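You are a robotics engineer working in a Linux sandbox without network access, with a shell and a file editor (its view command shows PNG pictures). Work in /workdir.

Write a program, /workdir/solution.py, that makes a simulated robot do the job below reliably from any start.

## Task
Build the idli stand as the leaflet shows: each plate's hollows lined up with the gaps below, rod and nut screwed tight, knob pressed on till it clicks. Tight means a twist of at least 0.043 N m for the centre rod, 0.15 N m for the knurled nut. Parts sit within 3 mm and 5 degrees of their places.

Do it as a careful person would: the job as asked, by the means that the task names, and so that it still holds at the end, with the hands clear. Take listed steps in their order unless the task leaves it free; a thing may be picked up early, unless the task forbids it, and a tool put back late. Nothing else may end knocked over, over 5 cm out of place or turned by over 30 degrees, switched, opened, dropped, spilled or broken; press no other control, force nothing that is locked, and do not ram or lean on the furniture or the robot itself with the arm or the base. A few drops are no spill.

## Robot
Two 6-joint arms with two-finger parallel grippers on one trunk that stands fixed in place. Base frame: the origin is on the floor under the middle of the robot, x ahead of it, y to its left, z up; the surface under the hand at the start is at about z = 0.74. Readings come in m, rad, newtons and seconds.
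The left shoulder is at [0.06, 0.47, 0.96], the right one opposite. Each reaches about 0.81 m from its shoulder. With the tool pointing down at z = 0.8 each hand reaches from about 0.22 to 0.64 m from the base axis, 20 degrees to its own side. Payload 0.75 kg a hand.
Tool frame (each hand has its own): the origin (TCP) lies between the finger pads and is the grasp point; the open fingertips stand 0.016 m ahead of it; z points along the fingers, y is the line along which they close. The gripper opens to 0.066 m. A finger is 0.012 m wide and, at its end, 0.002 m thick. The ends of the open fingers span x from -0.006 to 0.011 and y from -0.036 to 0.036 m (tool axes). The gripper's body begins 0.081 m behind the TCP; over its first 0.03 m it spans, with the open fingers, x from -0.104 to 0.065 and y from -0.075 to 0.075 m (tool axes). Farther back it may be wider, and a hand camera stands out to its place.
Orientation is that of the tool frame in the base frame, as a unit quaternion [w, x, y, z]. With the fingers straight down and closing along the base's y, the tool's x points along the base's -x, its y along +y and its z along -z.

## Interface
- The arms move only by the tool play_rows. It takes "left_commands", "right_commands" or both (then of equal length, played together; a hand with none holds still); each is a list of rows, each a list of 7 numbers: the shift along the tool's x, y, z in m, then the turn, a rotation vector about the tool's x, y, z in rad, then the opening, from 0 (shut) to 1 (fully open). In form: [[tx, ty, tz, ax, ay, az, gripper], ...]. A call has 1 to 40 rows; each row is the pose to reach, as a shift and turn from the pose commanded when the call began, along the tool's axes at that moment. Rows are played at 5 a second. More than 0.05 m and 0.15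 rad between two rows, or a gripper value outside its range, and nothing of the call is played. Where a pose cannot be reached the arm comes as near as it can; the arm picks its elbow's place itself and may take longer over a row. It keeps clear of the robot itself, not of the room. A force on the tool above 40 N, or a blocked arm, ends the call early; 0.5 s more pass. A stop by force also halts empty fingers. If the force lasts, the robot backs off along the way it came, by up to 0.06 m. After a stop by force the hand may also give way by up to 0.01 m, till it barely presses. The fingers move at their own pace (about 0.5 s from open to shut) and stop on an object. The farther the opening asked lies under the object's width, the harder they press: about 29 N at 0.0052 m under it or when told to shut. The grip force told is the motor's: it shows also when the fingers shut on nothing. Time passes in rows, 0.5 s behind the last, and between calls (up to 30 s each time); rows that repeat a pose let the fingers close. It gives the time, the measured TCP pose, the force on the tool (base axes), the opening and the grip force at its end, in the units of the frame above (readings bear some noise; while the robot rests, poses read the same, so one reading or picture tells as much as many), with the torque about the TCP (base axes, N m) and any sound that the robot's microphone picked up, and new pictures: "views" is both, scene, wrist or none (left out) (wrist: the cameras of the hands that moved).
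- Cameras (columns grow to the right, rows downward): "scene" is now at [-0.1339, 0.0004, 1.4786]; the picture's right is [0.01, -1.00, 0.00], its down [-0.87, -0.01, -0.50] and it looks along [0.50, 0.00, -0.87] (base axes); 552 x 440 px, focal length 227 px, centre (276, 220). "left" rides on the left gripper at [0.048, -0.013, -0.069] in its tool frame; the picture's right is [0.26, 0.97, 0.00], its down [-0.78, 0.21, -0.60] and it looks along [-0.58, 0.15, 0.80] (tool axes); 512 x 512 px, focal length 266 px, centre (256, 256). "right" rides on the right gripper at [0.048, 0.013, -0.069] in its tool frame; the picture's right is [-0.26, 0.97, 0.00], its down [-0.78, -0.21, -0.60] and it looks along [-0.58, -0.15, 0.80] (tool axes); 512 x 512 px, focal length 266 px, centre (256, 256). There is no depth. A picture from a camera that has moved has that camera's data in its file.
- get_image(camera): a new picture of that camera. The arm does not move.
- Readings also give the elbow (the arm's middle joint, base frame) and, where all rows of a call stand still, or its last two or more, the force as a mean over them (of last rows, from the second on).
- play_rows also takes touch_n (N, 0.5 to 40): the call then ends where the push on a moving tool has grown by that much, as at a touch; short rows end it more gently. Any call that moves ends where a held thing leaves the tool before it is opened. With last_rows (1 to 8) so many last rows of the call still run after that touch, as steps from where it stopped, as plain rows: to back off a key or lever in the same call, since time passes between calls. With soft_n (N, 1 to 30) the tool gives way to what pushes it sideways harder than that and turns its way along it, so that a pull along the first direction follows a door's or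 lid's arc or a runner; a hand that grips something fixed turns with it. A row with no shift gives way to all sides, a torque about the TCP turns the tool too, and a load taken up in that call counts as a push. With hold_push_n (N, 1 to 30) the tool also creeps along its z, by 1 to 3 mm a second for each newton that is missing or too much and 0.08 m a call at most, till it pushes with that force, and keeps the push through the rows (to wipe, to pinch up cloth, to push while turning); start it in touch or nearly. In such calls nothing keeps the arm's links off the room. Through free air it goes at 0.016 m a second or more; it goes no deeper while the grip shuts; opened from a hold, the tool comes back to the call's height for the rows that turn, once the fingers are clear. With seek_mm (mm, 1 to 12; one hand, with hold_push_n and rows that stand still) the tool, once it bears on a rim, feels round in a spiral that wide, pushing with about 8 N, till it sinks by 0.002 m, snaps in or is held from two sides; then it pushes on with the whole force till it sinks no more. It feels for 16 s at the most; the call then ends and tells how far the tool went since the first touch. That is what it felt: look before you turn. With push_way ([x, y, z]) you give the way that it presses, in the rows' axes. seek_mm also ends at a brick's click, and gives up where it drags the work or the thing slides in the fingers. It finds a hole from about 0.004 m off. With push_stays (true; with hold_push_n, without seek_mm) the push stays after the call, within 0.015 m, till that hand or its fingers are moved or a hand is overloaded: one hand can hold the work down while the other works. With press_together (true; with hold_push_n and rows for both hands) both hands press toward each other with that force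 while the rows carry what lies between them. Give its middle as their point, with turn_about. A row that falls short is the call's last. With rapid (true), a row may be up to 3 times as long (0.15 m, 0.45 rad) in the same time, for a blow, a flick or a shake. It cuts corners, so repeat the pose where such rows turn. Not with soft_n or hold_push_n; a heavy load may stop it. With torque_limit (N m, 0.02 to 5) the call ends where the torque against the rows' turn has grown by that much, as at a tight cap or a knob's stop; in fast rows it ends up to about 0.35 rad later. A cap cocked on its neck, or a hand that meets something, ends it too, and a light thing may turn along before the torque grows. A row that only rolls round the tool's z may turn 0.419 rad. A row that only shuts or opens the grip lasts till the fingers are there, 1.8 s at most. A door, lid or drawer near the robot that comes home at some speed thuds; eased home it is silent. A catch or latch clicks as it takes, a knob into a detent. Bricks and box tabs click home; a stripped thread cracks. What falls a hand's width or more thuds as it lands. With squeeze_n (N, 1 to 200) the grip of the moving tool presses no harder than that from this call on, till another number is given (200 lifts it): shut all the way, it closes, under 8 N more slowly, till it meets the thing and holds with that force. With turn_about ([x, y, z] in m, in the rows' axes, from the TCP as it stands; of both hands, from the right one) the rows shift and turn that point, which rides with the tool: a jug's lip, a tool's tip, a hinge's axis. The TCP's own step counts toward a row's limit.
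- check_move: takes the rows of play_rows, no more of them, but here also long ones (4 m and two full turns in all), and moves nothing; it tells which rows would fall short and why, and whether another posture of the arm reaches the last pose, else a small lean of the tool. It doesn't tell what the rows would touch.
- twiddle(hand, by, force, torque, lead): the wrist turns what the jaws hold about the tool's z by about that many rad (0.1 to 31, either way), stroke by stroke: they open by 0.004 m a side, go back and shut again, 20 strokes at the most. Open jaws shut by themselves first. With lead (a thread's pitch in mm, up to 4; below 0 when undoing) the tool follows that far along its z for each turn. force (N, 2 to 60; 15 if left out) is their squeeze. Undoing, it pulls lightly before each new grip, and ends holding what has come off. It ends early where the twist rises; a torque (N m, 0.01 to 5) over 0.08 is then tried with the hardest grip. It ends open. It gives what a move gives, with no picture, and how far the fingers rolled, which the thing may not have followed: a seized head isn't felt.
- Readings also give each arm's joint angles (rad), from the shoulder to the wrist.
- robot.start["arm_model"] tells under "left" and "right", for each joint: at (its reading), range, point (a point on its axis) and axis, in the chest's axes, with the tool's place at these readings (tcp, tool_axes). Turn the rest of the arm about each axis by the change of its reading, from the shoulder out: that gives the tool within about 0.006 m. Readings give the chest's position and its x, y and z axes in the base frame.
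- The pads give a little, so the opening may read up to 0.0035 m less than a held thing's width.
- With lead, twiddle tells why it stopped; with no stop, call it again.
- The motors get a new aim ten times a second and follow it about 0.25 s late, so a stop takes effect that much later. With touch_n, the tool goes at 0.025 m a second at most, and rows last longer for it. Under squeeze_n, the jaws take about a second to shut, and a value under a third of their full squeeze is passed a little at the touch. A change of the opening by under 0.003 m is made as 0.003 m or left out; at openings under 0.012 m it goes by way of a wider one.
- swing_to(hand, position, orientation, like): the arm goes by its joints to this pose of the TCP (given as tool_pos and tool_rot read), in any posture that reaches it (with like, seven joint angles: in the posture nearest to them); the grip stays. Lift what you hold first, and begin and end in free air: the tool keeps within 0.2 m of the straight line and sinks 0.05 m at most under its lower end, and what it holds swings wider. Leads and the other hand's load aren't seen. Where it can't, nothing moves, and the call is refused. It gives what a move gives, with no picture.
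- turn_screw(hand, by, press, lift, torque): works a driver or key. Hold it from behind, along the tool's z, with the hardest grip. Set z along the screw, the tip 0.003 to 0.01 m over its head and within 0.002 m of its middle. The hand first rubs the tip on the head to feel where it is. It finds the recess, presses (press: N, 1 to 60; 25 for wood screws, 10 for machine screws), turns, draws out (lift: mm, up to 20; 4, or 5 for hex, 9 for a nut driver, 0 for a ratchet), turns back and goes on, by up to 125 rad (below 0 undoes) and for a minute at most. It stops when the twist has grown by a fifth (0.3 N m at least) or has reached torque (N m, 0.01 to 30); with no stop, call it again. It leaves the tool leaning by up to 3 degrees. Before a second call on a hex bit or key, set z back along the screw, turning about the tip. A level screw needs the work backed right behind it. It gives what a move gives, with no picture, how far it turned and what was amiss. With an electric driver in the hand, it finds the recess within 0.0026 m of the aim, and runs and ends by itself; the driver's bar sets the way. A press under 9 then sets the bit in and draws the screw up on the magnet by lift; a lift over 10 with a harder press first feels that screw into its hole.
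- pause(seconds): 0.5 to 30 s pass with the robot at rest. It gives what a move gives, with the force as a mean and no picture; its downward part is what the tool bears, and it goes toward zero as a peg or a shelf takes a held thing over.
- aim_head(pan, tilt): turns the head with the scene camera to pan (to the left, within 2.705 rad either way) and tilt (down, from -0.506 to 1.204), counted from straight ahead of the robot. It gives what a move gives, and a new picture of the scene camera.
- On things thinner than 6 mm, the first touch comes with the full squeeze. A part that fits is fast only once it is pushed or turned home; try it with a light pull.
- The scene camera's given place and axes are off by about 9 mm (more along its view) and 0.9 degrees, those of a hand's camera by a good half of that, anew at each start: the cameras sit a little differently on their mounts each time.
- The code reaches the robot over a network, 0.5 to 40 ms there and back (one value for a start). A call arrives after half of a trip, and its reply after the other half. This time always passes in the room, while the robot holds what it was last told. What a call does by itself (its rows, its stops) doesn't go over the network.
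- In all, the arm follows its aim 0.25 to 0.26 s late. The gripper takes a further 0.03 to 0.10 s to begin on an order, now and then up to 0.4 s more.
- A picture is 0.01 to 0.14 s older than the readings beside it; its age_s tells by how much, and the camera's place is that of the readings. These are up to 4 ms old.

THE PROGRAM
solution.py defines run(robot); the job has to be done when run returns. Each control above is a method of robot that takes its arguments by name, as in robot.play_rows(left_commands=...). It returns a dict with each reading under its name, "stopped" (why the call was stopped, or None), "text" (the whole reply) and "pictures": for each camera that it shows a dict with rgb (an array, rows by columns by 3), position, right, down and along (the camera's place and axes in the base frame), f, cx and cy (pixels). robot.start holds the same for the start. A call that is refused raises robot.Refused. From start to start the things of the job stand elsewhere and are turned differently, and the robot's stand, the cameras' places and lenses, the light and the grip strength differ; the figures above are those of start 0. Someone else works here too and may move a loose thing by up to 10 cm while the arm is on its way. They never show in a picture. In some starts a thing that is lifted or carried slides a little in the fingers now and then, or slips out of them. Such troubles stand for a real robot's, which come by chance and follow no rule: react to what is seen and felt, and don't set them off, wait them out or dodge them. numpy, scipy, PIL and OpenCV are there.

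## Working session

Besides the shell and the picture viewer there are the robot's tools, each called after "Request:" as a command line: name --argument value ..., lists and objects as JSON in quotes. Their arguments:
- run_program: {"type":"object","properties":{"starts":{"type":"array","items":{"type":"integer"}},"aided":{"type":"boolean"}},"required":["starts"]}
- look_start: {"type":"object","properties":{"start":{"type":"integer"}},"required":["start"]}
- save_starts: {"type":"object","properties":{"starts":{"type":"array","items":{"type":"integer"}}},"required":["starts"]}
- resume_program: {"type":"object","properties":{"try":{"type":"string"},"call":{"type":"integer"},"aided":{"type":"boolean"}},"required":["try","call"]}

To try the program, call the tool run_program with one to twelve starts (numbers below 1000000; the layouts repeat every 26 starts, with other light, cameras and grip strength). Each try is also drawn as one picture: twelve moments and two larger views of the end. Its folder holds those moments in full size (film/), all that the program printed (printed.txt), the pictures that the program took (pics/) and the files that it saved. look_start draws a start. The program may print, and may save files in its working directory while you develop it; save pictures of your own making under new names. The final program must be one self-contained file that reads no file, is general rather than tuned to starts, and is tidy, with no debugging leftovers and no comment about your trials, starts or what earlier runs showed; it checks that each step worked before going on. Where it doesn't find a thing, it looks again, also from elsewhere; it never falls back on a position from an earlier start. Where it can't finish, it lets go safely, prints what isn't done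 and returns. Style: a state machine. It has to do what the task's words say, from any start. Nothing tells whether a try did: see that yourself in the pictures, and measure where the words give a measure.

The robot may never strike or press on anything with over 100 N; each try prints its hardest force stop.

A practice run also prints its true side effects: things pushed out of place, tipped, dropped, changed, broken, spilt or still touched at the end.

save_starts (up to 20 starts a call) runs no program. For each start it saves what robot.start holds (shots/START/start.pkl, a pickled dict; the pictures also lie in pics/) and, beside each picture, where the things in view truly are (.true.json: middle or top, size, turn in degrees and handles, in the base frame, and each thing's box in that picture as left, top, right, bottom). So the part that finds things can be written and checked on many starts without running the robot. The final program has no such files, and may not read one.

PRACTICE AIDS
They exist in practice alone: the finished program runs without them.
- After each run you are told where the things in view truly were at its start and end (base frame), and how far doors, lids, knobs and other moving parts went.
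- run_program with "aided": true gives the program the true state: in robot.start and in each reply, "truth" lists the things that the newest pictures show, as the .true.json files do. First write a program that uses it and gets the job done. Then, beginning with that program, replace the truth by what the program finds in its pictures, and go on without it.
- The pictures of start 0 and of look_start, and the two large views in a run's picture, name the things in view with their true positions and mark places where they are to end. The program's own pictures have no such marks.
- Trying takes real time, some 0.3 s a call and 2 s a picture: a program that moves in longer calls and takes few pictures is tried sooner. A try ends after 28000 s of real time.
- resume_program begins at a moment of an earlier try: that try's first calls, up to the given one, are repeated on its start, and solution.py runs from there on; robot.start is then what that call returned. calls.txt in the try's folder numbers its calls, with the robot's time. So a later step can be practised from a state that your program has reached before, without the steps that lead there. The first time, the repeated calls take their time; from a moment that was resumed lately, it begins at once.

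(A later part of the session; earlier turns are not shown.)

```bash
cd /workdir && cat src/50_hands.py src/60_job.py
```

```text
# ----------------------------------------------------------------- handling

STROKE = 2.7                                 # how far the wrist rolls to either side when screwing
FINGER_END = np.array([9, 0, 16]) * MM       # the corner of the shut fingers that presses


def load_of(hold):
    """Spheres that fill a held part, in the tool frame."""
    spheres = hold.spheres()
    return np.c_[hold.pos + spheres[:, :3] @ hold.rot.T, spheres[:, 3]]


def go_to(arm, world, pos, rot, hold=None):
    goal = arm.joints_for(pos, rot)
    if goal is None:
        raise Trouble("a pose is out of reach")
    travel(arm, world, goal, hold and load_of(hold))


def look_at(arm, world, target, distance, earlier=None):
    """A close picture of the target: from above, or from well aside of an earlier one."""
    def cost(choice):
        q, ray = choice
        aspect = angle_between(ray, -UP) if earlier is None else abs(angle_between(ray, target - earlier.pos) - 0.7)
        return 2 * aspect + 0.3 * np.abs(q - arm.aim).max() + 0.2 * abs(q[5])

    arm.opening = FULL_OPENING
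    for farther in (0.0, 0.05, 0.1):
        for q, _ in sorted(viewpoints(arm, world, target, distance + farther), key=cost)[:8]:
            if route(arm, world, q):
                travel(arm, world, q)
                return arm.look()
    raise Trouble("the %s arm finds no place to look from" % arm.side)


def holds(arm, kind):
    return abs(arm.gap + 1 * MM - 2 * kind.radius) < 2.5 * MM


def check_hold(arm, kind):
    if not holds(arm, kind):
        raise Trouble("the %s is not in the fingers" % kind.name)


def close_on(arm, part, pos, rot):
    """Come down on the part with the fingers just wide enough, and shut them; gives the hold."""
    arm.opening = opening_for(part.kind)
    arm.line(pos + 20 * MM * UP, rot, step=0.012)
    arm.settle(pos + 20 * MM * UP, rot, within=(1.5 * MM, 1.5 * MM, 2.5 * MM))
    arm.line(pos + 3 * MM * UP, rot, step=0.007)
    arm.settle(pos + 0.5 * MM * UP, rot)
    arm.grip(0)
    check_hold(arm, part.kind)
    return hold_of(part, arm.pos, arm.rot)


def seen_hold(hold, view):
    """The hold as this picture of the hand shows it; the part can only have slid down and pivoted between the pads."""
    views, grip = [hand_view(view)], GRIP - hold.pos
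    slide, pivot = (34, 0.1) if hold.kind is ROD else (6, 0.3)
    turn = 0.1 * (hold.kind.period > 0)
    doubt = np.array([0.4 * MM, 0.3 * MM, 0.4 * MM, 0.005, pivot / 8, turn])
    slid = [Part(hold.kind, GRIP - rot_y(angle) @ (grip + hold.axis * way * MM), rot_y(angle) @ hold.rot)
            for way in range(-2, slide + 1) for angle in np.linspace(-pivot, pivot, 21)]
    kept = polish(search([hold], views, doubt * [2, 1, 2, 1, 0.5, 1], 300), views, doubt, hold)
    found = polish(search(slid, views, doubt * [1, 1, 1, 1, 0.4, 1], 3000), views, doubt)
    if found.match > max(kept.match + 0.1, 2 * LEAST_MATCH):
        return found
    return kept if kept.match > 0 else hold


def between_legs(foot, eye, collar):
    """The least shift of the hand that shows the rod's collar against the felt, not against the foot."""
    behind = collar + (collar - eye) * (collar[2] - BOARD_Z) / (eye[2] - collar[2])
    spots = [foot.pos + 0.05 * heading(foot.yaw + a * DEG) for a in (60, 180, 300)]
    return min((at_height(spot - behind, 0) for spot in spots), key=flat)


def lower(arm, pos, rot, step=2 * MM, force=3.0):
    """Step down till the tool is at this height; False if something holds it up with this force."""
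    z = arm.pose_at(arm.aim)[0][2]
    while arm.pos[2] > pos[2] + 0.5 * MM:
        lag = arm.pos[2] - z
        if lag > 12 * MM or (lag > 2 * MM and arm.push > arm.free_push + force):
            return False
        z = min(max(z - step, pos[2]), z - 2 * MM)
        arm.line(at_height(pos, z), rot, step=max(step / 2, 4 * MM), free=False)
    return True


def work_down(arm, pos, rot, step=3 * MM):
    """Lower a part on the rod; where it sits up on an edge, stir it in widening circles till it slips on."""
    for radius in np.array([1.0, 1.5, 2.2, 3.0, 1.5]) * MM:
        if lower(arm, pos, rot, step):
            return True
        centre = at_height(pos, arm.pose_at(arm.aim)[0][2])
        circle = np.vstack([ring(8) * radius * np.minimum(np.arange(1, 9) / 3, 1)[:, None], np.zeros(3)])
        path = [arm.joints_for(centre + offset, rot) for offset in circle]
        arm.follow([q for q in path if q is not None])
    return lower(arm, pos, rot, step)


def let_go(arm):
    """Ease off, open the fingers and draw them clear."""
    arm.bear_down(0, arm.q)
    if not arm.opening:
        arm.grip(arm.gap + 16 * MM)
    back = unit(UP - arm.rot[:, 2]) if arm.rot[2, 2] > -0.9 else UP
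    for way, distance in ((back, HOVER), (UP, HOVER), (UP, HOVER / 2)):
        path = arm.line_path(arm.aim, arm.pos + way * distance, arm.rot, step=0.012)
        if path:
            arm.follow(path)
            arm.learn()
            return


def stroke(arm, twist):
    """Screw what the fingers hold in by most of a turn, bearing down on it; gives the turn, and whether it is tight."""
    start = arm.rolled
    arm.bear_down(8, arm.q)
    tight = bool(arm.roll(STROKE - start, torque_limit=twist)["stopped"])
    arm.bear_down(0, arm.q)
    return arm.rolled - start, tight


# ------------------------------------------------------------ state machine

TIGHT = {ROD: 0.043, NUT: 0.15}              # N m
LEAD = 1.25 * MM                             # of both threads
MOST_TROUBLES = 6                            # in a row, without any headway


class State(Enum):
    CALIBRATE = auto()
    SURVEY = auto()
    CHOOSE = auto()
    PICK = auto()
    SET_DOWN = auto()
    PLANT_ROD = auto()
    THREAD = auto()
    INSPECT = auto()
    ALIGN = auto()
    SCREW = auto()
    PRESS = auto()
    RECOVER = auto()
    FINISH = auto()
    DONE = auto()


class Job:
    """The states; each does one step, checks it and names the next."""

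    def __init__(self, robot):
        self.robot = robot
        self.arms = [Arm(robot, side) for side in SIDES]
        self.world = self.site = self.plan = self.hold = self.views = None
        self.working = None                  # the arm that is not parked
        self.witness = None                  # the arm that last saw the stand
        self.fast = []                       # the parts that have been screwed tight or pressed home
        self.rod_in_socket = True
        self.troubles = 0

    def use(self, arm):
        """Park the other arm, so that only one is over the board."""
        if self.working not in (None, arm):
            travel(self.working, self.world, PARKED)
            arm.sync()
        self.working = arm
        return arm

    def nearest(self, place):
        return min(self.arms, key=lambda arm: flat(place - SHOULDER[arm.side]))

    def calibrate(self):
        for arm in self.arms:
            arm.sync()
        for arm in self.arms:
            arm.follow(arm.joint_path(arm.aim, PARKED))
        picture = self.robot.get_image(camera="scene")["pictures"]["scene"]
        board = find_board(View(picture, np.array(picture["position"]), camera_axes(picture)))
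        self.views = []
        for arm in self.arms:
            for q in SURVEY:
                arm.follow(arm.joint_path(arm.aim, q))
                self.views.append(arm.look())
            arm.follow(arm.joint_path(arm.aim, PARKED))
        board, miss = calibrate(self.views, board)
        self.world = World(board)
        return State.SURVEY

    def tour(self):
        """Pictures of the whole table, each time from somewhat other places."""
        views = []
        for arm in sorted(self.arms, key=lambda arm: arm is not self.working):
            self.use(arm).opening = FULL_OPENING
            for q in SURVEY + RANDOM.uniform(-0.06, 0.06, SURVEY.shape):
                if route(arm, self.world, q):
                    travel(arm, self.world, q)
                    views.append(arm.look())
        return views

    def survey(self):
        """Find the fixtures and every part that is not yet built in."""
        world = self.world
        views, self.views = self.views or self.tour(), None
        for view in views:
            hide(view, world.built)
        wanted = ORDER[len(world.built):]
        table = Map(world, views)
        known = [part for part in world.loose if part.kind in GREY]
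        world.front, world.loose, world.posts = table.table_front(), [], world.posts[:0]
        for kind in (PLATE, FOOT, SOCKET, SLEEVE):
            world.loose += table.sightings(kind, 1 if kind is SOCKET else wanted.count(kind))
        world.posts = table.leaflet()
        greys = table.sightings(NUT, 6)
        world.loose += greys
        world.posts = np.vstack([world.posts, table.pegs()])
        for socket in [part for part in world.loose if part.kind is SOCKET]:
            world.loose.remove(socket)
            world.posts = np.vstack([world.posts, [*socket.pos[:2], SOCKET.radius, socket.pos[2] + SOCKET.above]])
            world.loose += [Part(ROD, at_height(socket.pos, BOARD_Z + ROD.rest))] * self.rod_in_socket
        found = [part for part in known if any(flat(part.pos - guess.pos) < 8 * MM for guess in greys)]
        unknown = [guess for guess in greys if all(flat(part.pos - guess.pos) >= 8 * MM for part in found)]
        found += self.tell_apart(unknown, [kind for kind in GREY if kind in wanted and all(p.kind is not kind for p in found)])
        world.loose = [part for part in world.loose if part not in greys] + found
        return State.CHOOSE

    def tell_apart(self, guesses, kinds):
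        """Look closely at the small grey things, the likeliest first, till these kinds are among them."""
        world, fits, best = self.world, [], []
        for guess in sorted(guesses[:len(kinds)], key=lambda part: part.pos[1]) + guesses[len(kinds):]:
            if len(best) == len(kinds):
                break
            arm = self.use(self.nearest(guess.pos))
            views = [look_at(arm, world, guess.pos, 0.15)]
            views.append(look_at(arm, world, guess.pos, 0.15, views[0]))
            fits.append({kind: locate(world, kind, guess.pos, views) for kind in kinds})
            choices = [[fit[kind] for fit, kind in zip(order, kinds) if fit and fit[kind].match > 2 * LEAST_MATCH]
                       for order in itertools.permutations(fits + [None] * (len(kinds) - 1), len(kinds))]
            best = max(choices, key=lambda parts: sum(part.score for part in parts))
        return best

    def choose(self):
        """Decide what comes next."""
        world = self.world
        last = world.built[-1].kind if world.built else None
        if last in (ROD, NUT, KNOB) and last not in self.fast:
            return State.PRESS if last is KNOB else State.SCREW
        if last is KNOB:
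            return State.FINISH
        if last is PLATE and abs(self.misturn()) > 2.5 * DEG:
            return State.ALIGN
        self.site = self.site or choose_site(self.arms, world)
        for part in world.loose:
            if in_the_way(self.arms, world, part, self.site):
                self.plan = put_aside(self.arms, world, part, self.site)
                if self.plan:
                    return State.PICK
        kind = ORDER[len(world.built)]
        parts = [part for part in world.loose if part.kind is kind]
        if not parts:
            raise Trouble("no %s is to be seen" % kind.name)
        goal, rise = (self.site, 0.0) if kind is FOOT else seat(world.built, kind)
        self.plan = fetch_plan(self.arms, world, parts, goal, rise, self.site)
        if self.plan is None:
            raise Trouble("there is no way to bring the %s" % kind.name)
        return State.PICK

    def see_stand(self, arm, view=None, whole=True):
        """Take the stand's place and turn from its topmost wide part; if not whole, the turn is that part's alone."""
        world = self.world
        wide = [part for part in world.built if part.kind.period][-1]
        view = view or look_at(arm, world, wide.pos, 0.21)
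        seen = search([Part(wide.kind, wide.pos, rot) for rot in TURNS], [view], [0.008, 0.008, 0, 0, 0, 0.05], 2000)
        seen = polish(seen, [view], [0.003, 0.003, 0.4 * MM, 0, 0, 0.1])
        if seen.match < LEAST_MATCH:
            raise Trouble("the stand is not where it was")
        turn = rot_z(wrap(seen.yaw - wide.yaw, wide.kind.period))
        for part in world.built:
            part.pos = at_height(seen.pos, part.pos[2])
            part.rot = turn @ part.rot if whole or part is wide else part.rot
        self.witness = arm
        return seen

    def sight(self, part, views):
        """Take the part's pose from these pictures; the newest has to show it. A rod stands where its socket is."""
        socketed = part.kind is ROD and self.rod_in_socket
        views = views[:1] if socketed else views
        seen = locate(self.world, SOCKET if socketed else part.kind, part.pos, views)
        part.match = rated(seen, views[-1:]).match
        if part.match < LEAST_MATCH:
            raise Trouble("the %s is not where it was" % part.kind.name)
        part.pos, part.rot = (at_height(seen.pos, part.pos[2]), part.rot) if socketed else (seen.pos, seen.rot)

    def replan(self):
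        """The same move, with the grasp fitted to the part's newest pose; None if it doesn't do any more."""
        old, arm, world = self.plan, self.plan.arm, self.world
        options = grasps(arm, world, old.part)
        for option in options:
            option.cost += 0.7 * np.linalg.norm(vector_of(old.rot.T @ option.rot))
        plan = cheapest(world, options, old.goals, old.rise)
        if plan is not None:
            plan.final, self.plan = old.final, plan
        return plan

    def pick(self):
        """Look at the part from afar and from just over it, take it and lift it."""
        world, part, arm = self.world, self.plan.part, self.use(self.plan.arm)
        if world.built and self.plan.final and self.witness is not arm:
            self.see_stand(arm)
        low = at_height(part.pos, min(part.pos[2], BOARD_Z + 0.02))
        views = [look_at(arm, world, low, {PLATE: 0.21, FOOT: 0.21, ROD: 0.26}.get(part.kind, 0.15))]
        for _ in range(4):
            self.sight(part, views)
            plan = self.replan()
            if plan is None:
                if len(views) > 1:
                    return State.CHOOSE
                views.append(look_at(arm, world, low, 0.17, views[0]))
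                continue
            hover = plan.pos + (HOVER + 15 * MM * (part.kind is ROD)) * UP
            if np.linalg.norm(hover - arm.pos) < 15 * MM and np.linalg.norm(vector_of(arm.rot.T @ plan.rot)) < 0.3:
                break
            arm.opening = opening_for(part.kind) + 20 * MM
            go_to(arm, world, hover, plan.rot)
            views = views[:2] + [arm.look()]
        else:
            raise Trouble("the pose of the %s is unclear" % part.kind.name)
        self.hold = close_on(arm, part, plan.pos, plan.rot)
        world.loose.remove(part)
        self.rod_in_socket &= part.kind is not ROD
        arm.heard = ""
        arm.line(arm.pos + HOVER * UP, arm.rot, step=0.01)
        check_hold(arm, part.kind)
        if not plan.final or part.kind is FOOT:
            return State.SET_DOWN
        return State.PLANT_ROD if part.kind is ROD else State.THREAD

    def bring(self, goals, rise):
        """Carry the held part to that far over the handiest of the goals, and see how it is held.

        Gives this goal and the picture.
        """
        arm, kind = self.plan.arm, self.hold.kind
        _, goal = placing(arm, self.world, self.hold, goals, rise)
        if goal is None:
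            raise Trouble("there is no way to place the %s" % kind.name)
        pos, rot = tool_for(self.hold, goal)
        pos = pos + rise * UP
        if kind is ROD and self.plan.final:
            pos = pos + between_legs(self.world.built[0], pos + rot @ arm.mount[0], goal.pos + (rise - 0.13) * UP)
        go_to(arm, self.world, pos, rot, self.hold)
        check_hold(arm, kind)
        view = arm.look()
        self.hold = seen_hold(self.hold, view)
        return goal, view

    def set_down(self):
        """Put the held part on the board."""
        arm = self.plan.arm
        goal, _ = self.bring(self.plan.goals, HOVER)
        pos, rot = tool_for(self.hold, goal)
        arm.line(pos + 6 * MM * UP, rot, step=0.012)
        arm.settle(pos + 5 * MM * UP, rot, within=(2 * MM,) * 3)
        lower(arm, pos - 2 * MM * UP, rot, step=3 * MM, force=2)
        check_hold(arm, goal.kind)
        goal.pos = at_height(arm.point(self.hold.pos), goal.pos[2])
        self.hold = None
        (self.world.built if self.plan.final else self.world.loose).append(goal)
        let_go(arm)
        return State.INSPECT if self.plan.final else State.CHOOSE

    def plant_rod(self):
        """Set the rod's stud into the foot; it has caught when the foot rises with it."""
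        arm, world, foot = self.plan.arm, self.world, self.world.built[0]
        for attempt in range(6):
            goal, view = self.bring(turned(seat(world.built, ROD)[0]), HOVER)
            hide(view, [carried(self.hold, arm.pos, arm.rot)], 0)
            self.see_stand(arm, view)
            goal.pos = at_height(foot.pos, goal.pos[2]) + heading(2.4 * attempt) * 2 * MM * (attempt > 1)
            pos, rot = tool_for(self.hold, goal)
            arm.line(pos + 30 * MM * UP, rot, step=0.012)
            arm.line(pos + 9 * MM * UP, rot, step=0.008)
            arm.settle(pos + 8 * MM * UP, rot, point=self.hold.pos - self.hold.axis * ROD.below)
            lower(arm, pos - 6 * MM * UP, rot, step=3 * MM, force=2)
            touched = arm.pos
            arm.line(touched + 20 * MM * UP, rot, step=0.006)
            check_hold(arm, ROD)
            view = arm.look()
            down, up = (search([Part(FOOT, foot.pos + rise * UP, foot.rot)], [view], [0.006, 0.006, 0.001, 0.03, 0.03, 0.1], 1200)
                        for rise in (0, arm.pos[2] - touched[2]))
            if up.score > down.score:
                lower(arm, touched - 1 * MM * UP, rot, step=5 * MM, force=2)
                self.hold = None
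                world.built.append(goal)
                let_go(arm)
                return State.SCREW
        raise Trouble("the rod doesn't catch in the foot")

    def thread(self):
        """Lower the held part over the rod's tip till it is felt to sit where it belongs."""
        arm, world, kind = self.plan.arm, self.world, self.hold.kind
        target, rise = seat(world.built, kind)
        goal, _ = self.bring(turned(target), rise + 25 * MM)
        pos, rot = tool_for(self.hold, goal)
        arm.line(pos + (rise + 7 * MM) * UP, rot, step=0.012)
        arm.settle(pos + (rise + 6 * MM) * UP, rot, point=self.hold.pos - self.hold.axis * kind.below)
        if not work_down(arm, pos + (rise - 4 * MM) * UP, rot):
            raise Trouble("the %s doesn't go over the tip" % kind.name)
        if kind is not KNOB:
            work_down(arm, pos + max(rise - 30 * MM, 2 * MM) * UP, rot, 6 * MM)
        lower(arm, pos + 4 * MM * UP, rot, step=25 * MM)
        lower(arm, pos - 5 * MM * UP, rot, step=3 * MM)
        check_hold(arm, kind)
        if abs(arm.pos[2] - pos[2]) > 4.4 * MM:
            raise Trouble("the %s doesn't sit where it belongs" % kind.name)
        self.hold = None
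        world.built.append(goal)
        let_go(arm)
        return State.INSPECT

    def inspect(self):
        """Look at the stand; a plate just put on has to be turned right."""
        built = self.world.built
        self.see_stand(self.working, whole=built[-1].kind is not PLATE)
        return State.CHOOSE

    def misturn(self):
        """How far the last part, if it is a plate, has to turn to lie right."""
        *below, last = self.world.built
        return wrap(seat(below, PLATE)[0].yaw - last.yaw, PLATE.period) if last.kind is PLATE else 0.0

    def align(self):
        """Turn the top plate on the rod till its hollows lie over the gaps below."""
        world, plate = self.world, self.world.built[-1]
        goal = Part(PLATE, plate.pos, rot_z(self.misturn()) @ plate.rot)
        plan = cheapest(world, [plan for arm in self.arms for plan in grasps(arm, world, plate)], [goal])
        if plan is None:
            raise Trouble("there is no way to turn the plate")
        arm = self.use(plan.arm)
        if self.witness is not arm:
            self.see_stand(arm)
            return State.CHOOSE
        arm.opening = opening_for(PLATE)
        go_to(arm, world, plan.pos + HOVER * UP, plan.rot)
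        pos, rot = tool_for(close_on(arm, plate, plan.pos, plan.rot), goal)
        arm.line(arm.pos + 5 * MM * UP, arm.rot)
        arm.line(pos + 5 * MM * UP, rot, step=0.01)
        lower(arm, pos - 2 * MM * UP, rot, step=3 * MM)
        plate.rot = goal.rot
        let_go(arm)
        self.troubles += 1
        return State.INSPECT

    def screw(self):
        """Run the rod or the nut down, till two strokes in a row end at the twist that is asked for."""
        world, part = self.world, self.world.built[-1]
        arm = self.use(self.nearest(part.pos))
        if self.witness is not arm or part.kind is ROD:
            self.see_stand(arm)
        rot = tool_rot(bearing(part.pos - SHOULDER[arm.side]), 0, -STROKE)
        home = seat(world.built[:-1], part.kind)[0].pos[2] - THREAD_RUN
        reach = UP * (GRIP[2] + (8 * MM if part.kind is ROD else 1.5 * MM))
        arm.opening = 2 * part.kind.radius + 10 * MM
        go_to(arm, world, at_height(part.pos, BOARD_Z + ROD_TOP + 28 * MM), rot)
        arm.line(part.pos + reach + 3 * MM * UP, rot, step=0.008)
        tight_strokes = 0
        for _ in range(14):
            arm.settle(part.pos + reach, rot)
            arm.grip(0)
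            check_hold(arm, part.kind)
            turn, tight = stroke(arm, 1.06 * TIGHT[part.kind])
            part.pos[2] = max(part.pos[2] - turn / (2 * np.pi) * LEAD, home)
            tight_strokes = tight_strokes + 1 if tight else 0
            if tight_strokes == 2:
                let_go(arm)
                if part.pos[2] - home > 2.5 * MM:
                    raise Trouble("the %s jams before it is home" % part.kind.name)
                part.pos[2] = home
                self.fast.append(part.kind)
                return State.INSPECT
            arm.grip(2 * part.kind.radius + 10 * MM)
            arm.roll(-turn)
        raise Trouble("the %s doesn't get tight" % part.kind.name)

    def press(self):
        """Push on the knob with the shut fingers, harder and harder till it is heard to snap home."""
        knob = self.world.built[-1]
        arm = self.use(self.nearest(knob.pos))
        if self.witness is not arm:
            self.see_stand(arm)
        rot = tool_rot(bearing(knob.pos - SHOULDER[arm.side]), 0.3)
        pos = knob.pos + KNOB.above * UP - rot @ FINGER_END
        arm.opening = 0
        go_to(arm, self.world, pos + 25 * MM * UP, rot)
        arm.line(pos + 6 * MM * UP, rot, step=0.008)
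        arm.settle(pos + 4 * MM * UP, rot, within=(1 * MM,) * 3)
        lower(arm, pos - 5 * MM * UP, rot)
        touching = arm.q.copy()
        for force in (12, 16, 20, 24, 28):
            arm.bear_down(force, touching)
            if "snap" in arm.heard + self.plan.arm.heard:
                self.fast.append(KNOB)
                let_go(arm)
                arm.opening = FULL_OPENING
                return State.CHOOSE
        raise Trouble("the knob doesn't click")

    def recover(self):
        """Draw back, put down what is still in the fingers, or else look at everything afresh."""
        arm, world = self.working, self.world
        self.witness = None
        if world is None:
            return State.CALIBRATE
        if self.hold and holds(arm, self.hold.kind):
            part = carried(self.hold, arm.pos, arm.rot)
            over_stand = len(world.built) > 1 and flat(part.pos - world.built[0].pos) < 0.02
            rise = BOARD_Z + (ROD_TOP if over_stand else 0.03) + part.kind.rest + 15 * MM - part.pos[2]
            if rise > 0:
                arm.line(arm.pos + rise * UP, arm.rot, step=0.008)
            if part.kind is ROD and self.plan.final:
                return State.PLANT_ROD
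            self.plan = way_down(world, self.plan, self.hold, self.site)
            return State.SET_DOWN
        self.hold = None
        if arm is not None:
            let_go(arm)
        return State.SURVEY

    def finish(self):
        """Put down what is still held, take the hands out of the way, and tell what is left undone."""
        built = self.world.built if self.world else []
        undone = [part.kind.name + " not made fast" for part in built if part.kind in (ROD, NUT, KNOB) and part.kind not in self.fast]
        undone += [kind.name + " not put on" for kind in ORDER[len(built):]]
        if undone:
            print("Not done:", ", ".join(undone))
        arm = self.working
        if arm and not arm.opening:
            with contextlib.suppress(Trouble, self.robot.Refused):
                lower(arm, at_height(arm.pos, BOARD_Z + 0.015), arm.rot, step=6 * MM)
            with contextlib.suppress(Trouble, self.robot.Refused):
                let_go(arm)
        if arm:
            with contextlib.suppress(Trouble, self.robot.Refused):
                travel(arm, self.world, PARKED)
        return State.DONE

    def headway(self):
        return len(self.world.built) + len(self.fast) if self.world else 0

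    def run(self, state=State.CALIBRATE):
        while state is not State.DONE:
            before = self.headway()
            try:
                state = getattr(self, state.name.lower())()
            except (Trouble, self.robot.Refused) as trouble:
                print("%s: %s" % (state.name, trouble))
                self.troubles, state = self.troubles + 1, State.RECOVER
            if self.headway() > before:
                self.troubles = 0
            if self.troubles > MOST_TROUBLES and state is not State.DONE:
                state = State.FINISH


def run(robot):
    Job(robot).run()
```

```bash
cd /workdir && cat exp/log.py lv.py ed.py build.py mkres.py lg.sh sim.py; ls runs | tail -30; free -m
```

```text
# ---- dev harness
import pickle,io,base64,traceback,sys,time
np.set_printoptions(precision=1,suppress=True,linewidth=190)
CALLS=[0]; NPIC=[0]; LOGV=[]; CKPT={}; JOB=[None]; G=globals(); LOGF=open('log.txt','w',buffering=1)
_print=print
def say(*a,out=False):
    t=' '.join(str(x) for x in a); LOGF.write(t+'\n')
    if out: _print(t)
def print(*a):
    j=JOB[0]; say(f"  !! c{CALLS[0]} b{len(j.world.built) if j.world else 0}",*a,out=True)
class Wrap:
    def __init__(s,r): s.r=r; s.start=r.start; s.Refused=r.Refused; s.last=r.start
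    def __getattr__(s,n):
        f=getattr(s.r,n)
        def g(**k):
            CALLS[0]+=1; r=f(**k); s.last=r if 'clock' in r else s.last
            x=' / '.join(l for l in r['text'].splitlines() if not l.startswith(('left','right','chest','head','clock','stops so')))
            if x or r['stopped']: say('      >>',x[:300])
            return r
        return g
class Pk(pickle.Pickler):
    def persistent_id(s,o):
        if isinstance(o,Wrap): return 'robot'
        if isinstance(o,Kind): return o.name.upper()
        if isinstance(o,type) and G.get(o.__name__) is o: return o.__name__
        if isinstance(o,dict) and 'clock' in o: return 'reply'
        if isinstance(o,View): return 'none'
def freeze(o):
    b=io.BytesIO(); Pk(b).dump(o); return b.getvalue()
def thaw(b,robot):
    u=pickle.Unpickler(io.BytesIO(b)); u.persistent_load=lambda n:{'robot':robot,'reply':robot and robot.start,'none':None}[n] if n.islower() else G[n]; return u.load()
def dsc(p):
    t=angle_between(p.axis,UP)/DEG
    return f"{p.kind.name} {p.pos/MM} y{p.yaw/DEG:.0f}"+(f" t{t:.0f}@{bearing(p.axis)/DEG:.0f}" if t>.5 else '')+f" m{p.match:.2f}"
def pitch_of(h): return np.arctan2(-h.rot[0,2],-h.rot[2,2])
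def after(owner,name,f):
    get,put=(G.get,G.__setitem__) if owner is None else (lambda n:getattr(owner,n),lambda n,v:setattr(owner,n,v))
    try: old=get(name)
    except AttributeError: return
    if old is None: return
    def new(*a,**k):
        r=old(*a,**k); f(r,*a,**k); return r
    put(name,new)
def tru(r,near=None):
    for t in r.get('truth') or []:
        if near is None or flat(np.array(t['centre'])-near)<.04 and 'board' not in t['name']: say('        T',t['name'][-6:],(np.array(t['centre'])/MM).round().astype(int),t['yaw'],t['tilt'],t['foot_top_z'])
def _look(v,a):
    j=JOB[0]; LOGV.append(dict(n=NPIC[0],side=a.side,q=v.q,f=v.f,gap=a.gap,state=j.state_name,job=freeze(j),truth=a.reply.get('truth'),call=CALLS[0])); say('    pic',NPIC[0],a.side[0]); NPIC[0]+=1
after(Arm,'look',_look)
def ft(a): return f"F{np.array(a.reply.get(a.side+'_mean force',a.reply[a.side+'_wrist_force']))} Tz{a.reply[a.side+'_ft_torque'][2]:.2f} gap{a.gap/MM:.1f} fg{a.reply[a.side+'_finger_force']}"
STEPS=[]
after(Arm,'line',lambda r,a,pos,rot,**k:k.get('free',True) or STEPS.append('%.0f:%.0f/%.0f'%(a.pos[2]/MM,(a.pos[2]-pos[2])/MM,a.push)))
after(None,'lower',lambda r,a,pos,rot,*x,**k:(say('    lower z%.1f'%(pos[2]/MM),r,(a.pos-pos)/MM,'free%.1f'%a.free_push,*STEPS),STEPS.clear()))
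after(None,'seen_hold',lambda r,h,v:say('    hold',r.pos/MM,'by',(r.pos-h.pos)/MM,vector_of(r.rot@h.rot.T)/DEG,'m%.2f'%r.match,err(carried(r,v.arm.pos,v.arm.rot),v.arm.reply)))
after(Arm,'settle',lambda r,a,pos,rot,**k:say('    settle',r/MM,'%.1fdeg'%(np.linalg.norm(vector_of(rot@a.rot.T))/DEG)))
after(Arm,'grip',lambda r,a,o,**k:say('    grip %.0f z%.1f'%(o/MM,a.pos[2]/MM),ft(a)))
after(Arm,'roll',lambda r,a,o,**k:say('    roll %.2f -> %.2f'%(o,a.rolled),a.pos/MM,ft(a)))
after(None,'travel',lambda r,a,w,q,*k:say('    travel miss',(a.pos-a.pose_at(q)[0])/MM) if np.linalg.norm(a.pos-a.pose_at(q)[0])>.005 else None)
def err(p,reply):
    T=[t for t in reply.get('truth') or [] if p.kind.name in t['name'] and not (p.kind is ROD and 'board' in t['name'])]
    if not T: return ''
    def c(t): return np.array(t['centre'])+(.0135*heading((t['yaw']+90)*DEG) if p.kind is FOOT else 0)
    t=min(T,key=lambda t:np.linalg.norm((c(t)-p.pos+[0,0,.006*(p.kind is PLATE)])*[1,1,.5]))
    y=f" dy{wrap(p.yaw/DEG-t['yaw']-(90 if p.kind is PLATE else -90),120):.0f}" if p.kind.period else ''
    return f" ERR {((p.pos-c(t))/MM)[:2]}{y} tt{t['tilt']} z{t['foot_top_z']}"
after(Job,'sight',lambda r,j,p,v,*k:say('    saw',dsc(p),err(p,v[-1].arm.reply)))
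after(Job,'see_stand',lambda r,j,a,*x,**k:(say('    stand',dsc(r),err(r,a.reply),'mis%.1f'%(j.misturn()/DEG)),VERBOSE and tru(a.reply,r.pos)))
after(Job,'choose',lambda r,j:j.plan and say('    plan',j.plan.arm.side,dsc(j.plan.part),'pitch %.2f cost %.1f'%(pitch_of(j.plan.hold),j.plan.cost),'' if j.plan.final else 'aside '+dsc(j.plan.goal)))
after(None,'calibrate',lambda r,*a:say('    calibrated',r[0]/MM,'%.2f'%r[1]))
after(Job,'survey',lambda r,j:[say('    found',dsc(p)) for p in j.world.loose])
VERBOSE=False; RESUME=None; STOP=lambda j,s:False
def dump(): pickle.dump(dict(views=LOGV,ckpt=CKPT),open('log.pkl','wb'))
class Halt(BaseException): pass
def hook(name):
    old=getattr(Job,name)
    def new(j):
        j.state_name=name; n=len(j.world.built) if j.world else 0
        CKPT[CALLS[0]]=CKPT.get(CALLS[0]) or (name,freeze(j)); say(f"{j.robot.last['clock']:.0f}s call {CALLS[0]} {name.upper()} built {n}")
        if name=='choose': dump()
        if STOP(j,name): raise Halt
        return old(j)
    setattr(Job,name,new)
def run(robot):
    for s in State:
        if hasattr(Job,s.name.lower()) and s.name!='DONE': hook(s.name.lower())
    robot=Wrap(robot); t0=time.process_time()
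    try:
        if RESUME:
            CALLS[0]=RESUME[0]; JOB[0]=j=thaw(base64.b64decode(RESUME[2]),robot)
            for a in j.arms: a.note(robot.start)
            G.get('PREP',lambda j:None)(j)
            j.run(State[RESUME[1].upper()])
        else: JOB[0]=j=Job(robot); j.state_name=''; j.run()
    except Halt: pass
    except Exception: say(traceback.format_exc()[-700:],out=True)
    say('END built',len(j.world.built) if j.world else 0,'calls',CALLS[0],'pics',NPIC[0],'clock %.0f cpu %.0f'%(robot.last['clock'],time.process_time()-t0),out=True)
    dump()
exec(open('/workdir/dv.py').read())
import io,base64
_s=open('/workdir/exp/log.py').read(); G=globals()
exec(_s[_s.index('def thaw'):_s.index('def after')])
class Run:
    def __init__(s,run):
        s.R=glob.glob('/workdir/runs/'+run+'*/log.pkl')[0][:-7]; s.D=pickle.load(open(s.R+'log.pkl','rb')); s.E=s.D['views']
        F=[f for f in sorted(glob.glob(s.R+'pics/*.png'),key=lambda f:int(f.split('/')[-1].split('_')[0])) if 'scene' not in f and '/000_' not in f]
        s.F=F[len(F)-len(s.E):]
    def job(s,call): return thaw(s.D['ckpt'][call][1],None)
    def __getitem__(s,n):
        e=s.E[n]; j=thaw(e['job'],None); a=j.arms[SIDES.index(e['side'])]; assert e['side'] in s.F[n]
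        v=View(dict(rgb=cv2.imread(s.F[n])[...,::-1].copy(),f=e['f'],cx=256,cy=256),*a.camera_at(e['q']))
        v.arm,v.q,v.job,v.e,v.gap,v.tag=a,e['q'],j,e,e['gap'],str(n); v.hidden=finger_mask(v,e['gap']); v.tool=a.pose_at(v.q); return v
    def tour(s,first=0):
        j=thaw(s.E[first+16]['job'],None); V=[s[n] for n in range(first,first+16)]
        for v in V: v.arm=j.arms[SIDES.index(v.arm.side)]; v.pos,v.axes=v.arm.camera_at(v.q); v.hidden=finger_mask(v)
        return V
def circ(p,r,z,n=24): return p.pos+(ring(n)*r*MM+UP*z*MM)@p.rot.T
def sub(p,*pairs):
    import glob
    p=glob.glob('/workdir/src/'+p+'*')[0] if p[0].isdigit() else '/workdir/'+p; s=open(p).read()
    for a,b in zip(pairs[::2],pairs[1::2]):
        assert s.count(a)==1,(a,s.count(a)); s=s.replace(a,b)
    open(p,'w').write(s)
def redo(p,name,new):
    """replace a def (or method) by name"""
    import glob,re
    p=glob.glob('/workdir/src/'+p+'*')[0]; L=open(p).read().split('\n')
    k=[i for i,l in enumerate(L) if re.match(r'\s*def '+name+r'\(',l)]; assert len(k)==1,(name,k); k=k[0]; ind=len(L[k])-len(L[k].lstrip()); e=k+1
    while e<len(L) and (not L[e].strip() or len(L[e])-len(L[e].lstrip())>ind): e+=1
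    while not L[e-1].strip(): e-=1
    L[k:e]=new.strip('\n').split('\n') if new else []; open(p,'w').write('\n'.join(L))
#!/usr/bin/env python3
import sys,glob
files=sorted(glob.glob('/workdir/src/*.py'))
s=''.join(open(f).read() for f in files).rstrip()+'\n'
open('/workdir/lib.py','w').write(s)
for a in sys.argv[1:]: s+='\n\n'+open('/workdir/exp/'+a+'.py').read()
open('/workdir/solution.py','w').write(s)
compile(s,'solution.py','exec'); print(len(s.splitlines()),'lines')
#!/usr/bin/env python3
# usage: mkres.py RUN CALL [state] -> exp/res.py
import sys,glob,pickle,base64
R=glob.glob('/workdir/runs/'+sys.argv[1]+'*/log.pkl')[0]; C=pickle.load(open(R,'rb'))['ckpt']; c=int(sys.argv[2]); n,b=C[c]
open('/workdir/exp/res.py','w').write('RESUME=%r\n'%((c,sys.argv[3] if len(sys.argv)>3 else n,base64.b64encode(b).decode()),)); print(R,c,n)
#!/bin/bash
# lg.sh RUN FROMCALL TOCALL : log between two calls
awk -v a=$2 -v b=$3 '/^[0-9]+s call/{c=$3} c>=a&&c<=b' /workdir/runs/$1*/log.txt | sed 's/  */ /g; s/\[ /[/g' | cut -c1-${4:-150}
from dv import *
from alltruth import things
PEG=np.array([(-.065,.185),(-.107,.235),(-.1,-.13),(-.1,-.18),(-.1,-.23),(.01,-.2),(.09,-.18)])
def mk(s):
    T=things(s); b=[t for t in T if 'board' in t['name']][0]; W=World(np.array([*b['centre'][:2],(b['yaw']+90)*DEG])); B=at_height(W.board,0)
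    for t in T:
        if t is b: continue
        k=[k for n,k in KN.items() if n in t['name']][0]; c=np.array(t['centre']); y=t['yaw']*DEG
        p=Part(k,at_height(c,t['foot_top_z'][1]-k.above),rot_z(y+np.pi/2*(k is PLATE)-np.pi/2*(k is FOOT)))
        if k is FOOT: p.pos+=.0135*heading(y+np.pi/2)
        if t['tilt']:
            d=c-B; out=np.array([np.sign(d[0]),0,0]) if abs(d[0])-.17>abs(d[1])-.43 else np.array([0,np.sign(d[1]),0])
            p.rot=rot_of(np.cross(UP,out)*t['tilt']*DEG)@p.rot; p.pos[2]=c[2]+.008*(k is PLATE)
            if k is KNOB: p.pos[2]=.747
        W.loose.append(p)
    if not any(p.kind is WASHER for p in W.loose): W.loose.append(Part(WASHER,B+[0,-.135,.763]))
    W.posts=np.array([[*(B[:2]+p),.004,PEG_TOP] for p in PEG]+[[*(B[:2]+[-.1,.125]),.018,.77]]+[[max(.79,B[0]+.25),y,.02,1.03] for y in np.arange(-.1,.4,.02)])
    A=[]
    for h,sg in (('left',-1),('right',1)):
        M=np.array([[-.256*sg,.9667,0],[-.7753,-.2053*sg,-.5972],[-.5773,-.1532*sg,.8021]])
        a=fakearm(h,(np.zeros(6),np.zeros(6),(np.array([.0478,.0128*sg,-.0686]),M))); a.aim=PARKED.copy(); A.append(a)
    return W,A
def pitch(h): return np.arctan2(-h.rot[0,2],-h.rot[2,2])
def do(W,plan,rise=0):
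    a=plan.arm; h=plan.hold; txt=f" {plan.part.kind.name[:2]}{a.side[0].upper()}{pitch(h):.1f}/{plan.cost:.1f}"+('' if plan.final else '*')
    a.opening=a.gap=.066; q=a.joints_for(plan.pos+HOVER*UP,plan.rot)
    if route(a,W,q) is None: txt+='!r1'
    a.aim=q; W.loose.remove(plan.part); a.opening=a.gap=2*h.kind.radius
    pos,rot=tool_for(h,plan.goal); q=a.joints_for(pos+(rise+HOVER)*UP,rot); sp=h.spheres()
    if route(a,W,q,np.c_[h.pos+sp[:,:3]@h.rot.T,sp[:,3]]) is None: txt+='!r2'
    a.aim=q; (W.built if plan.final else W.loose).append(plan.goal); return txt
def sim(s):
    W,A=mk(s); t0=time.time(); foot=[p for p in W.loose if p.kind is FOOT][0]
    site=choose_site(A,W); line=f"{s} site{(site.pos[:2]*1e3).round().astype(int)} {[round(flat(site.pos-SHOULDER[h]),2).item() for h in SIDES]}"
    for p in list(W.loose):
        if in_the_way(A,W,p,site):
            plan=put_aside(A,W,p,site)
            line+=do(W,plan) if plan else ' NOCLEAR'
    line+=' |'
    for kind in ORDER:
        parts=[p for p in W.loose if p.kind is kind]
        goal,rise=(site,0) if kind is FOOT else seat(W.built,kind)
        if not parts: line+=' -'; W.built.append(goal); continue
        for _ in range(4):
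            plan=fetch_plan(A,W,[p for p in W.loose if p.kind is kind],goal,rise,site)
            if plan is None: line+=' FAIL'+kind.name; W.built.append(goal); break
            line+=do(W,plan,rise*plan.final)
            if plan.final: break
        else: W.built.append(goal)
        if kind is ROD: W.built[1].pos[2]-=.008
    print(line,f'{time.time()-t0:.0f}s',flush=True)
if __name__=='__main__':
    for s in eval(sys.argv[1]): sim(s)
025_start5
026_start5
027_start5
028_start5
029_start5
030_start5
031_start5
032_start5
033_start5
034_start5
035_start0
035_start1
035_start2
035_start3
035_start4
035_start6
035_start7
035_start8
036_start6
037_start6
038_start0
038_start1
038_start11
038_start12
038_start3
038_start4
038_start6
038_start7
038_start8
038_start9
               total        used        free      shared  buff/cache   available
Mem:            3984         343        3674          13         180        3641
Swap:              0           0           0
```

```bash
cd /workdir && for s in 7 8 9; do echo == $s; tail -5 runs/038_start$s/log.txt | cut -c1-200; cat runs/038_start$s/printed.txt | tail -5; ls runs/038_start$s; done; cat dv.py
```

```text
== 7
91s call 39 SURVEY built 0
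    pic 16 r
    pic 17 r
    pic 18 r
    pic 19 r
calls.txt
film
film.png
log.txt
pics
printed.txt
solution.py
== 8
92s call 39 SURVEY built 0
    pic 16 r
    pic 17 r
    pic 18 r
    pic 19 r
calls.txt
film
film.png
log.txt
pics
printed.txt
solution.py
== 9
    pic 15 r
    calibrated [492.7  12.5  -0.8] 0.15
90s call 39 SURVEY built 0
    pic 16 r
    pic 17 r
calls.txt
film
film.png
log.txt
pics
printed.txt
solution.py
exec(open('/workdir/lib.py').read())
import pickle,glob,sys,time
np.set_printoptions(precision=2,suppress=True,linewidth=170)
KN={'foot':FOOT,'rod':ROD,'plate':PLATE,'sleeve':SLEEVE,'washer':WASHER,'nut':NUT,'knob':KNOB}
import os
def fakearm(side,c):
    a=Arm.__new__(Arm); a.side=side; a.base_error=np.zeros(6); a.note=lambda r:None; a.reply=None; a.opening=a.gap=.066; a.body=np.vstack([[.051,.013*(1 if side=="right" else -1),-.082,.02],HAND_BODY])
    if isinstance(c,dict): a.__dict__.update(c)
    else: a.offsets,a.mount_error,a.mount=c[:3]
    return a
def calof(a): return {k:getattr(a,k) for k in ('offsets','base_error','mount_error','mount','gains')}
def loadv(run,recal=False):
    R=glob.glob('/workdir/runs/'+run+'*/log.pkl')[0][:-7]
    D=pickle.load(open(R+'log.pkl','rb')); out=[]; D['s']=int(R.split('start')[-1][:-1]); D['R']=R
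    if os.path.exists(R+'recal.pkl') and not recal: D['cal'],D['board']=pickle.load(open(R+'recal.pkl','rb'))
    D['A']={h:fakearm(h,c) for h,c in D['cal'].items()}
    F=[f for f in sorted(glob.glob(R+'pics/*.png'),key=lambda f:int(f.split('/')[-1].split('_')[0])) if 'scene' not in f and '/000_' not in f]
    for e in D['views']:
        if e['rgb'] is None: e['rgb']=cv2.imread(F[e['n']])[...,::-1].copy(); assert e['side'] in F[e['n']]
        v=View(dict(rgb=e['rgb'],f=e['f'],cx=256,cy=256),e['pos'],e['axes']); v.tag=e['tag']; v.side=e['side']; v.q=e['q']; v.gap=e['gap']; v.e=e; v.arm=D['A'][v.side]; out.append(v)
    if recal:
        for a in D['A'].values(): a.offsets,a.base_error,a.mount_error=np.zeros((3,6))
        for v in out: v.pos,v.axes=v.arm.camera_at(v.q)
        D['board'],res=calibrate(out[:16],D['board']*[1,1,0]+[.02,-.02,0]); print(run,'miss',round(res,3),D['board']*1e3,*[a.base_error[:5]*1e3 for a in D['A'].values()])
        pickle.dump(({h:calof(a) for h,a in D['A'].items()},D['board']),open(R+'recal.pkl','wb'))
    for v in out:
        if not hasattr(v.arm,'fingers'): v.arm.fingers=finger_mask(v)
        v.pos,v.axes=v.arm.camera_at(v.q); v.hidden=v.arm.fingers; v.tool=v.arm.pose_at(v.q)
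    return out,D
def show(v,p,half=None,size=250,label='',**kw):
    px,n,L,st=outline(p.kind,v,p.pos[None],p.rot[None]); px,L,st=px[0],L[0],st[0]
    return crop(v,p.pos,half or p.kind.extent*1.25+.008,size,label or f'{v.tag} {p.match:.2f}',[px[(L>0)&(abs(st)>.5)],px[(L>0)&(abs(st)<=.5)]],**kw)
def rect(v,c,ex,ey,hw,hh,px,grid=5,label=''):
    a=np.arange(-hw,hw,1/px)+.5/px; b=np.arange(-hh,hh,1/px)+.5/px
    X=np.array(c)+(a[None,:,None]*ex-b[:,None,None]*ey)*1e-3
    im=sample(v.rgb,v.project(X)); im=(255*(im/255.)**.7).astype(np.uint8)[...,::-1].copy()
    for i in range(-(hw//grid)*grid,hw,grid):
        for j in range(-(hh//grid)*grid,hh,grid):
            cv2.circle(im,(int((i+hw)*px),int((j+hh)*px)),1 if (i or j) else 2,(0,0,255) if (i and j) else (0,255,255),-1)
    cv2.putText(im,label,(3,12),0,.45,(0,255,255),1)
    return im
def top(v,c,hw,px,grid=5,label=''): return rect(v,c,np.array([0,-1.,0]),np.array([1.,0,0]),hw,hw,px,grid,label)
def side(v,c,hw,hh,px,grid=5,label=''):
    d=unit(at_height(np.array(c)-v.pos,0)); return rect(v,c,np.cross(d,UP),UP,hw,hh,px,grid,label)
def crop(v,c,half,size=250,label='',pts=(),img=None,gamma=.7):
    u=v.project(np.array(c,float)); h=half*v.f/((np.array(c)-v.pos)@v.axes[2]); k=size/2/h
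    src=(255*np.clip(v.colours()/230.,0,1)**gamma) if img is None else img
    M=np.array([[k,0,size/2-k*(u[0]-.5)-.5],[0,k,size/2-k*(u[1]-.5)-.5]])
    im=np.clip(cv2.warpAffine(src.astype(np.float32),M,(size,size),flags=cv2.INTER_CUBIC),0,255).astype(np.uint8)
    im=(np.dstack([im]*3) if im.ndim==2 else im[...,::-1]).copy()
    for P,col in zip(pts,[(0,0,255),(0,255,255),(255,0,0),(255,0,255)]):
        P=np.asarray(P)
        if not len(P): continue
        for p in ((v.project(P) if P.shape[-1]==3 else P)-u)*k+size/2: cv2.circle(im,(int(p[0]*4-2),int(p[1]*4-2)),3,col,-1,cv2.LINE_AA,2)
    cv2.putText(im,label,(3,12),0,.42,(0,255,255),1); return im
def mont(ims,cols,name='a'):
    H=max(i.shape[0] for i in ims);W=max(i.shape[1] for i in ims); M=np.zeros(((len(ims)+cols-1)//cols*H,min(cols,len(ims))*W,3),np.uint8)
    for k,i in enumerate(ims): M[k//cols*H:k//cols*H+i.shape[0],k%cols*W:k%cols*W+i.shape[1]]=i
    cv2.imwrite('/workdir/view/'+name+'.png',M)
def plot(series,W=380,H=300,label='',lim=None):
    im=np.full((H,W,3),255,np.uint8); P=np.concatenate([np.c_[x,y] for x,y in series]); lo,hi=(P.min(0),P.max(0)) if lim is None else map(np.array,lim); sp=hi-lo+1e-9
    for (x,y),col in zip(series,[(255,0,0),(0,0,255),(0,150,0),(0,0,0),(200,0,200),(0,150,200)]*9):
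        u=(np.c_[x,y]-lo)/sp*[W-30,-(H-40)]+[20,H-15]; u=u.astype(np.int32); cv2.polylines(im,[u],False,col,1)
        for p in u: cv2.circle(im,tuple(map(int,p)),1,col,-1)
    cv2.putText(im,f'{label} x[{lo[0]:.3g},{hi[0]:.3g}] y[{lo[1]:.3g},{hi[1]:.3g}]',(3,12),0,.42,(0,0,0),1); return im
def gauge(D):
    """maps true points to the calibrated frame"""
    from alltruth import things
    b=[t for t in things(D['s']%26) if 'board' in t['name']][0]; y=(b['yaw']+90)*DEG
    return lambda p: at_height(D['board'],0)+rot_z(D['board'][2]-y)@(np.array(p)-at_height(b['centre'],0))
RUNS=['024_start27','024_start28','024_start33','024_start37','024_start48','024_start49','022_start32','022_start35']
def truepart(D,t,g=None):
    g=g or gauge(D); k=[k for n,k in KN.items() if n in t['name']][0]; p=at_height(g(t['centre']),t['foot_top_z'][1]-k.above); y=t['yaw']*DEG+D['board'][2]
    if k is FOOT: p=p+.0135*heading(y+np.pi/2)
    if k is ROD: k=SOCKET; p[2]=.761
    if t['tilt']: p[2]=t['centre'][2]+.006*(k is PLATE)
    return Part(k,p,rot_z(y+np.pi/2*(k is PLATE)-np.pi/2*(k is FOOT)))
```

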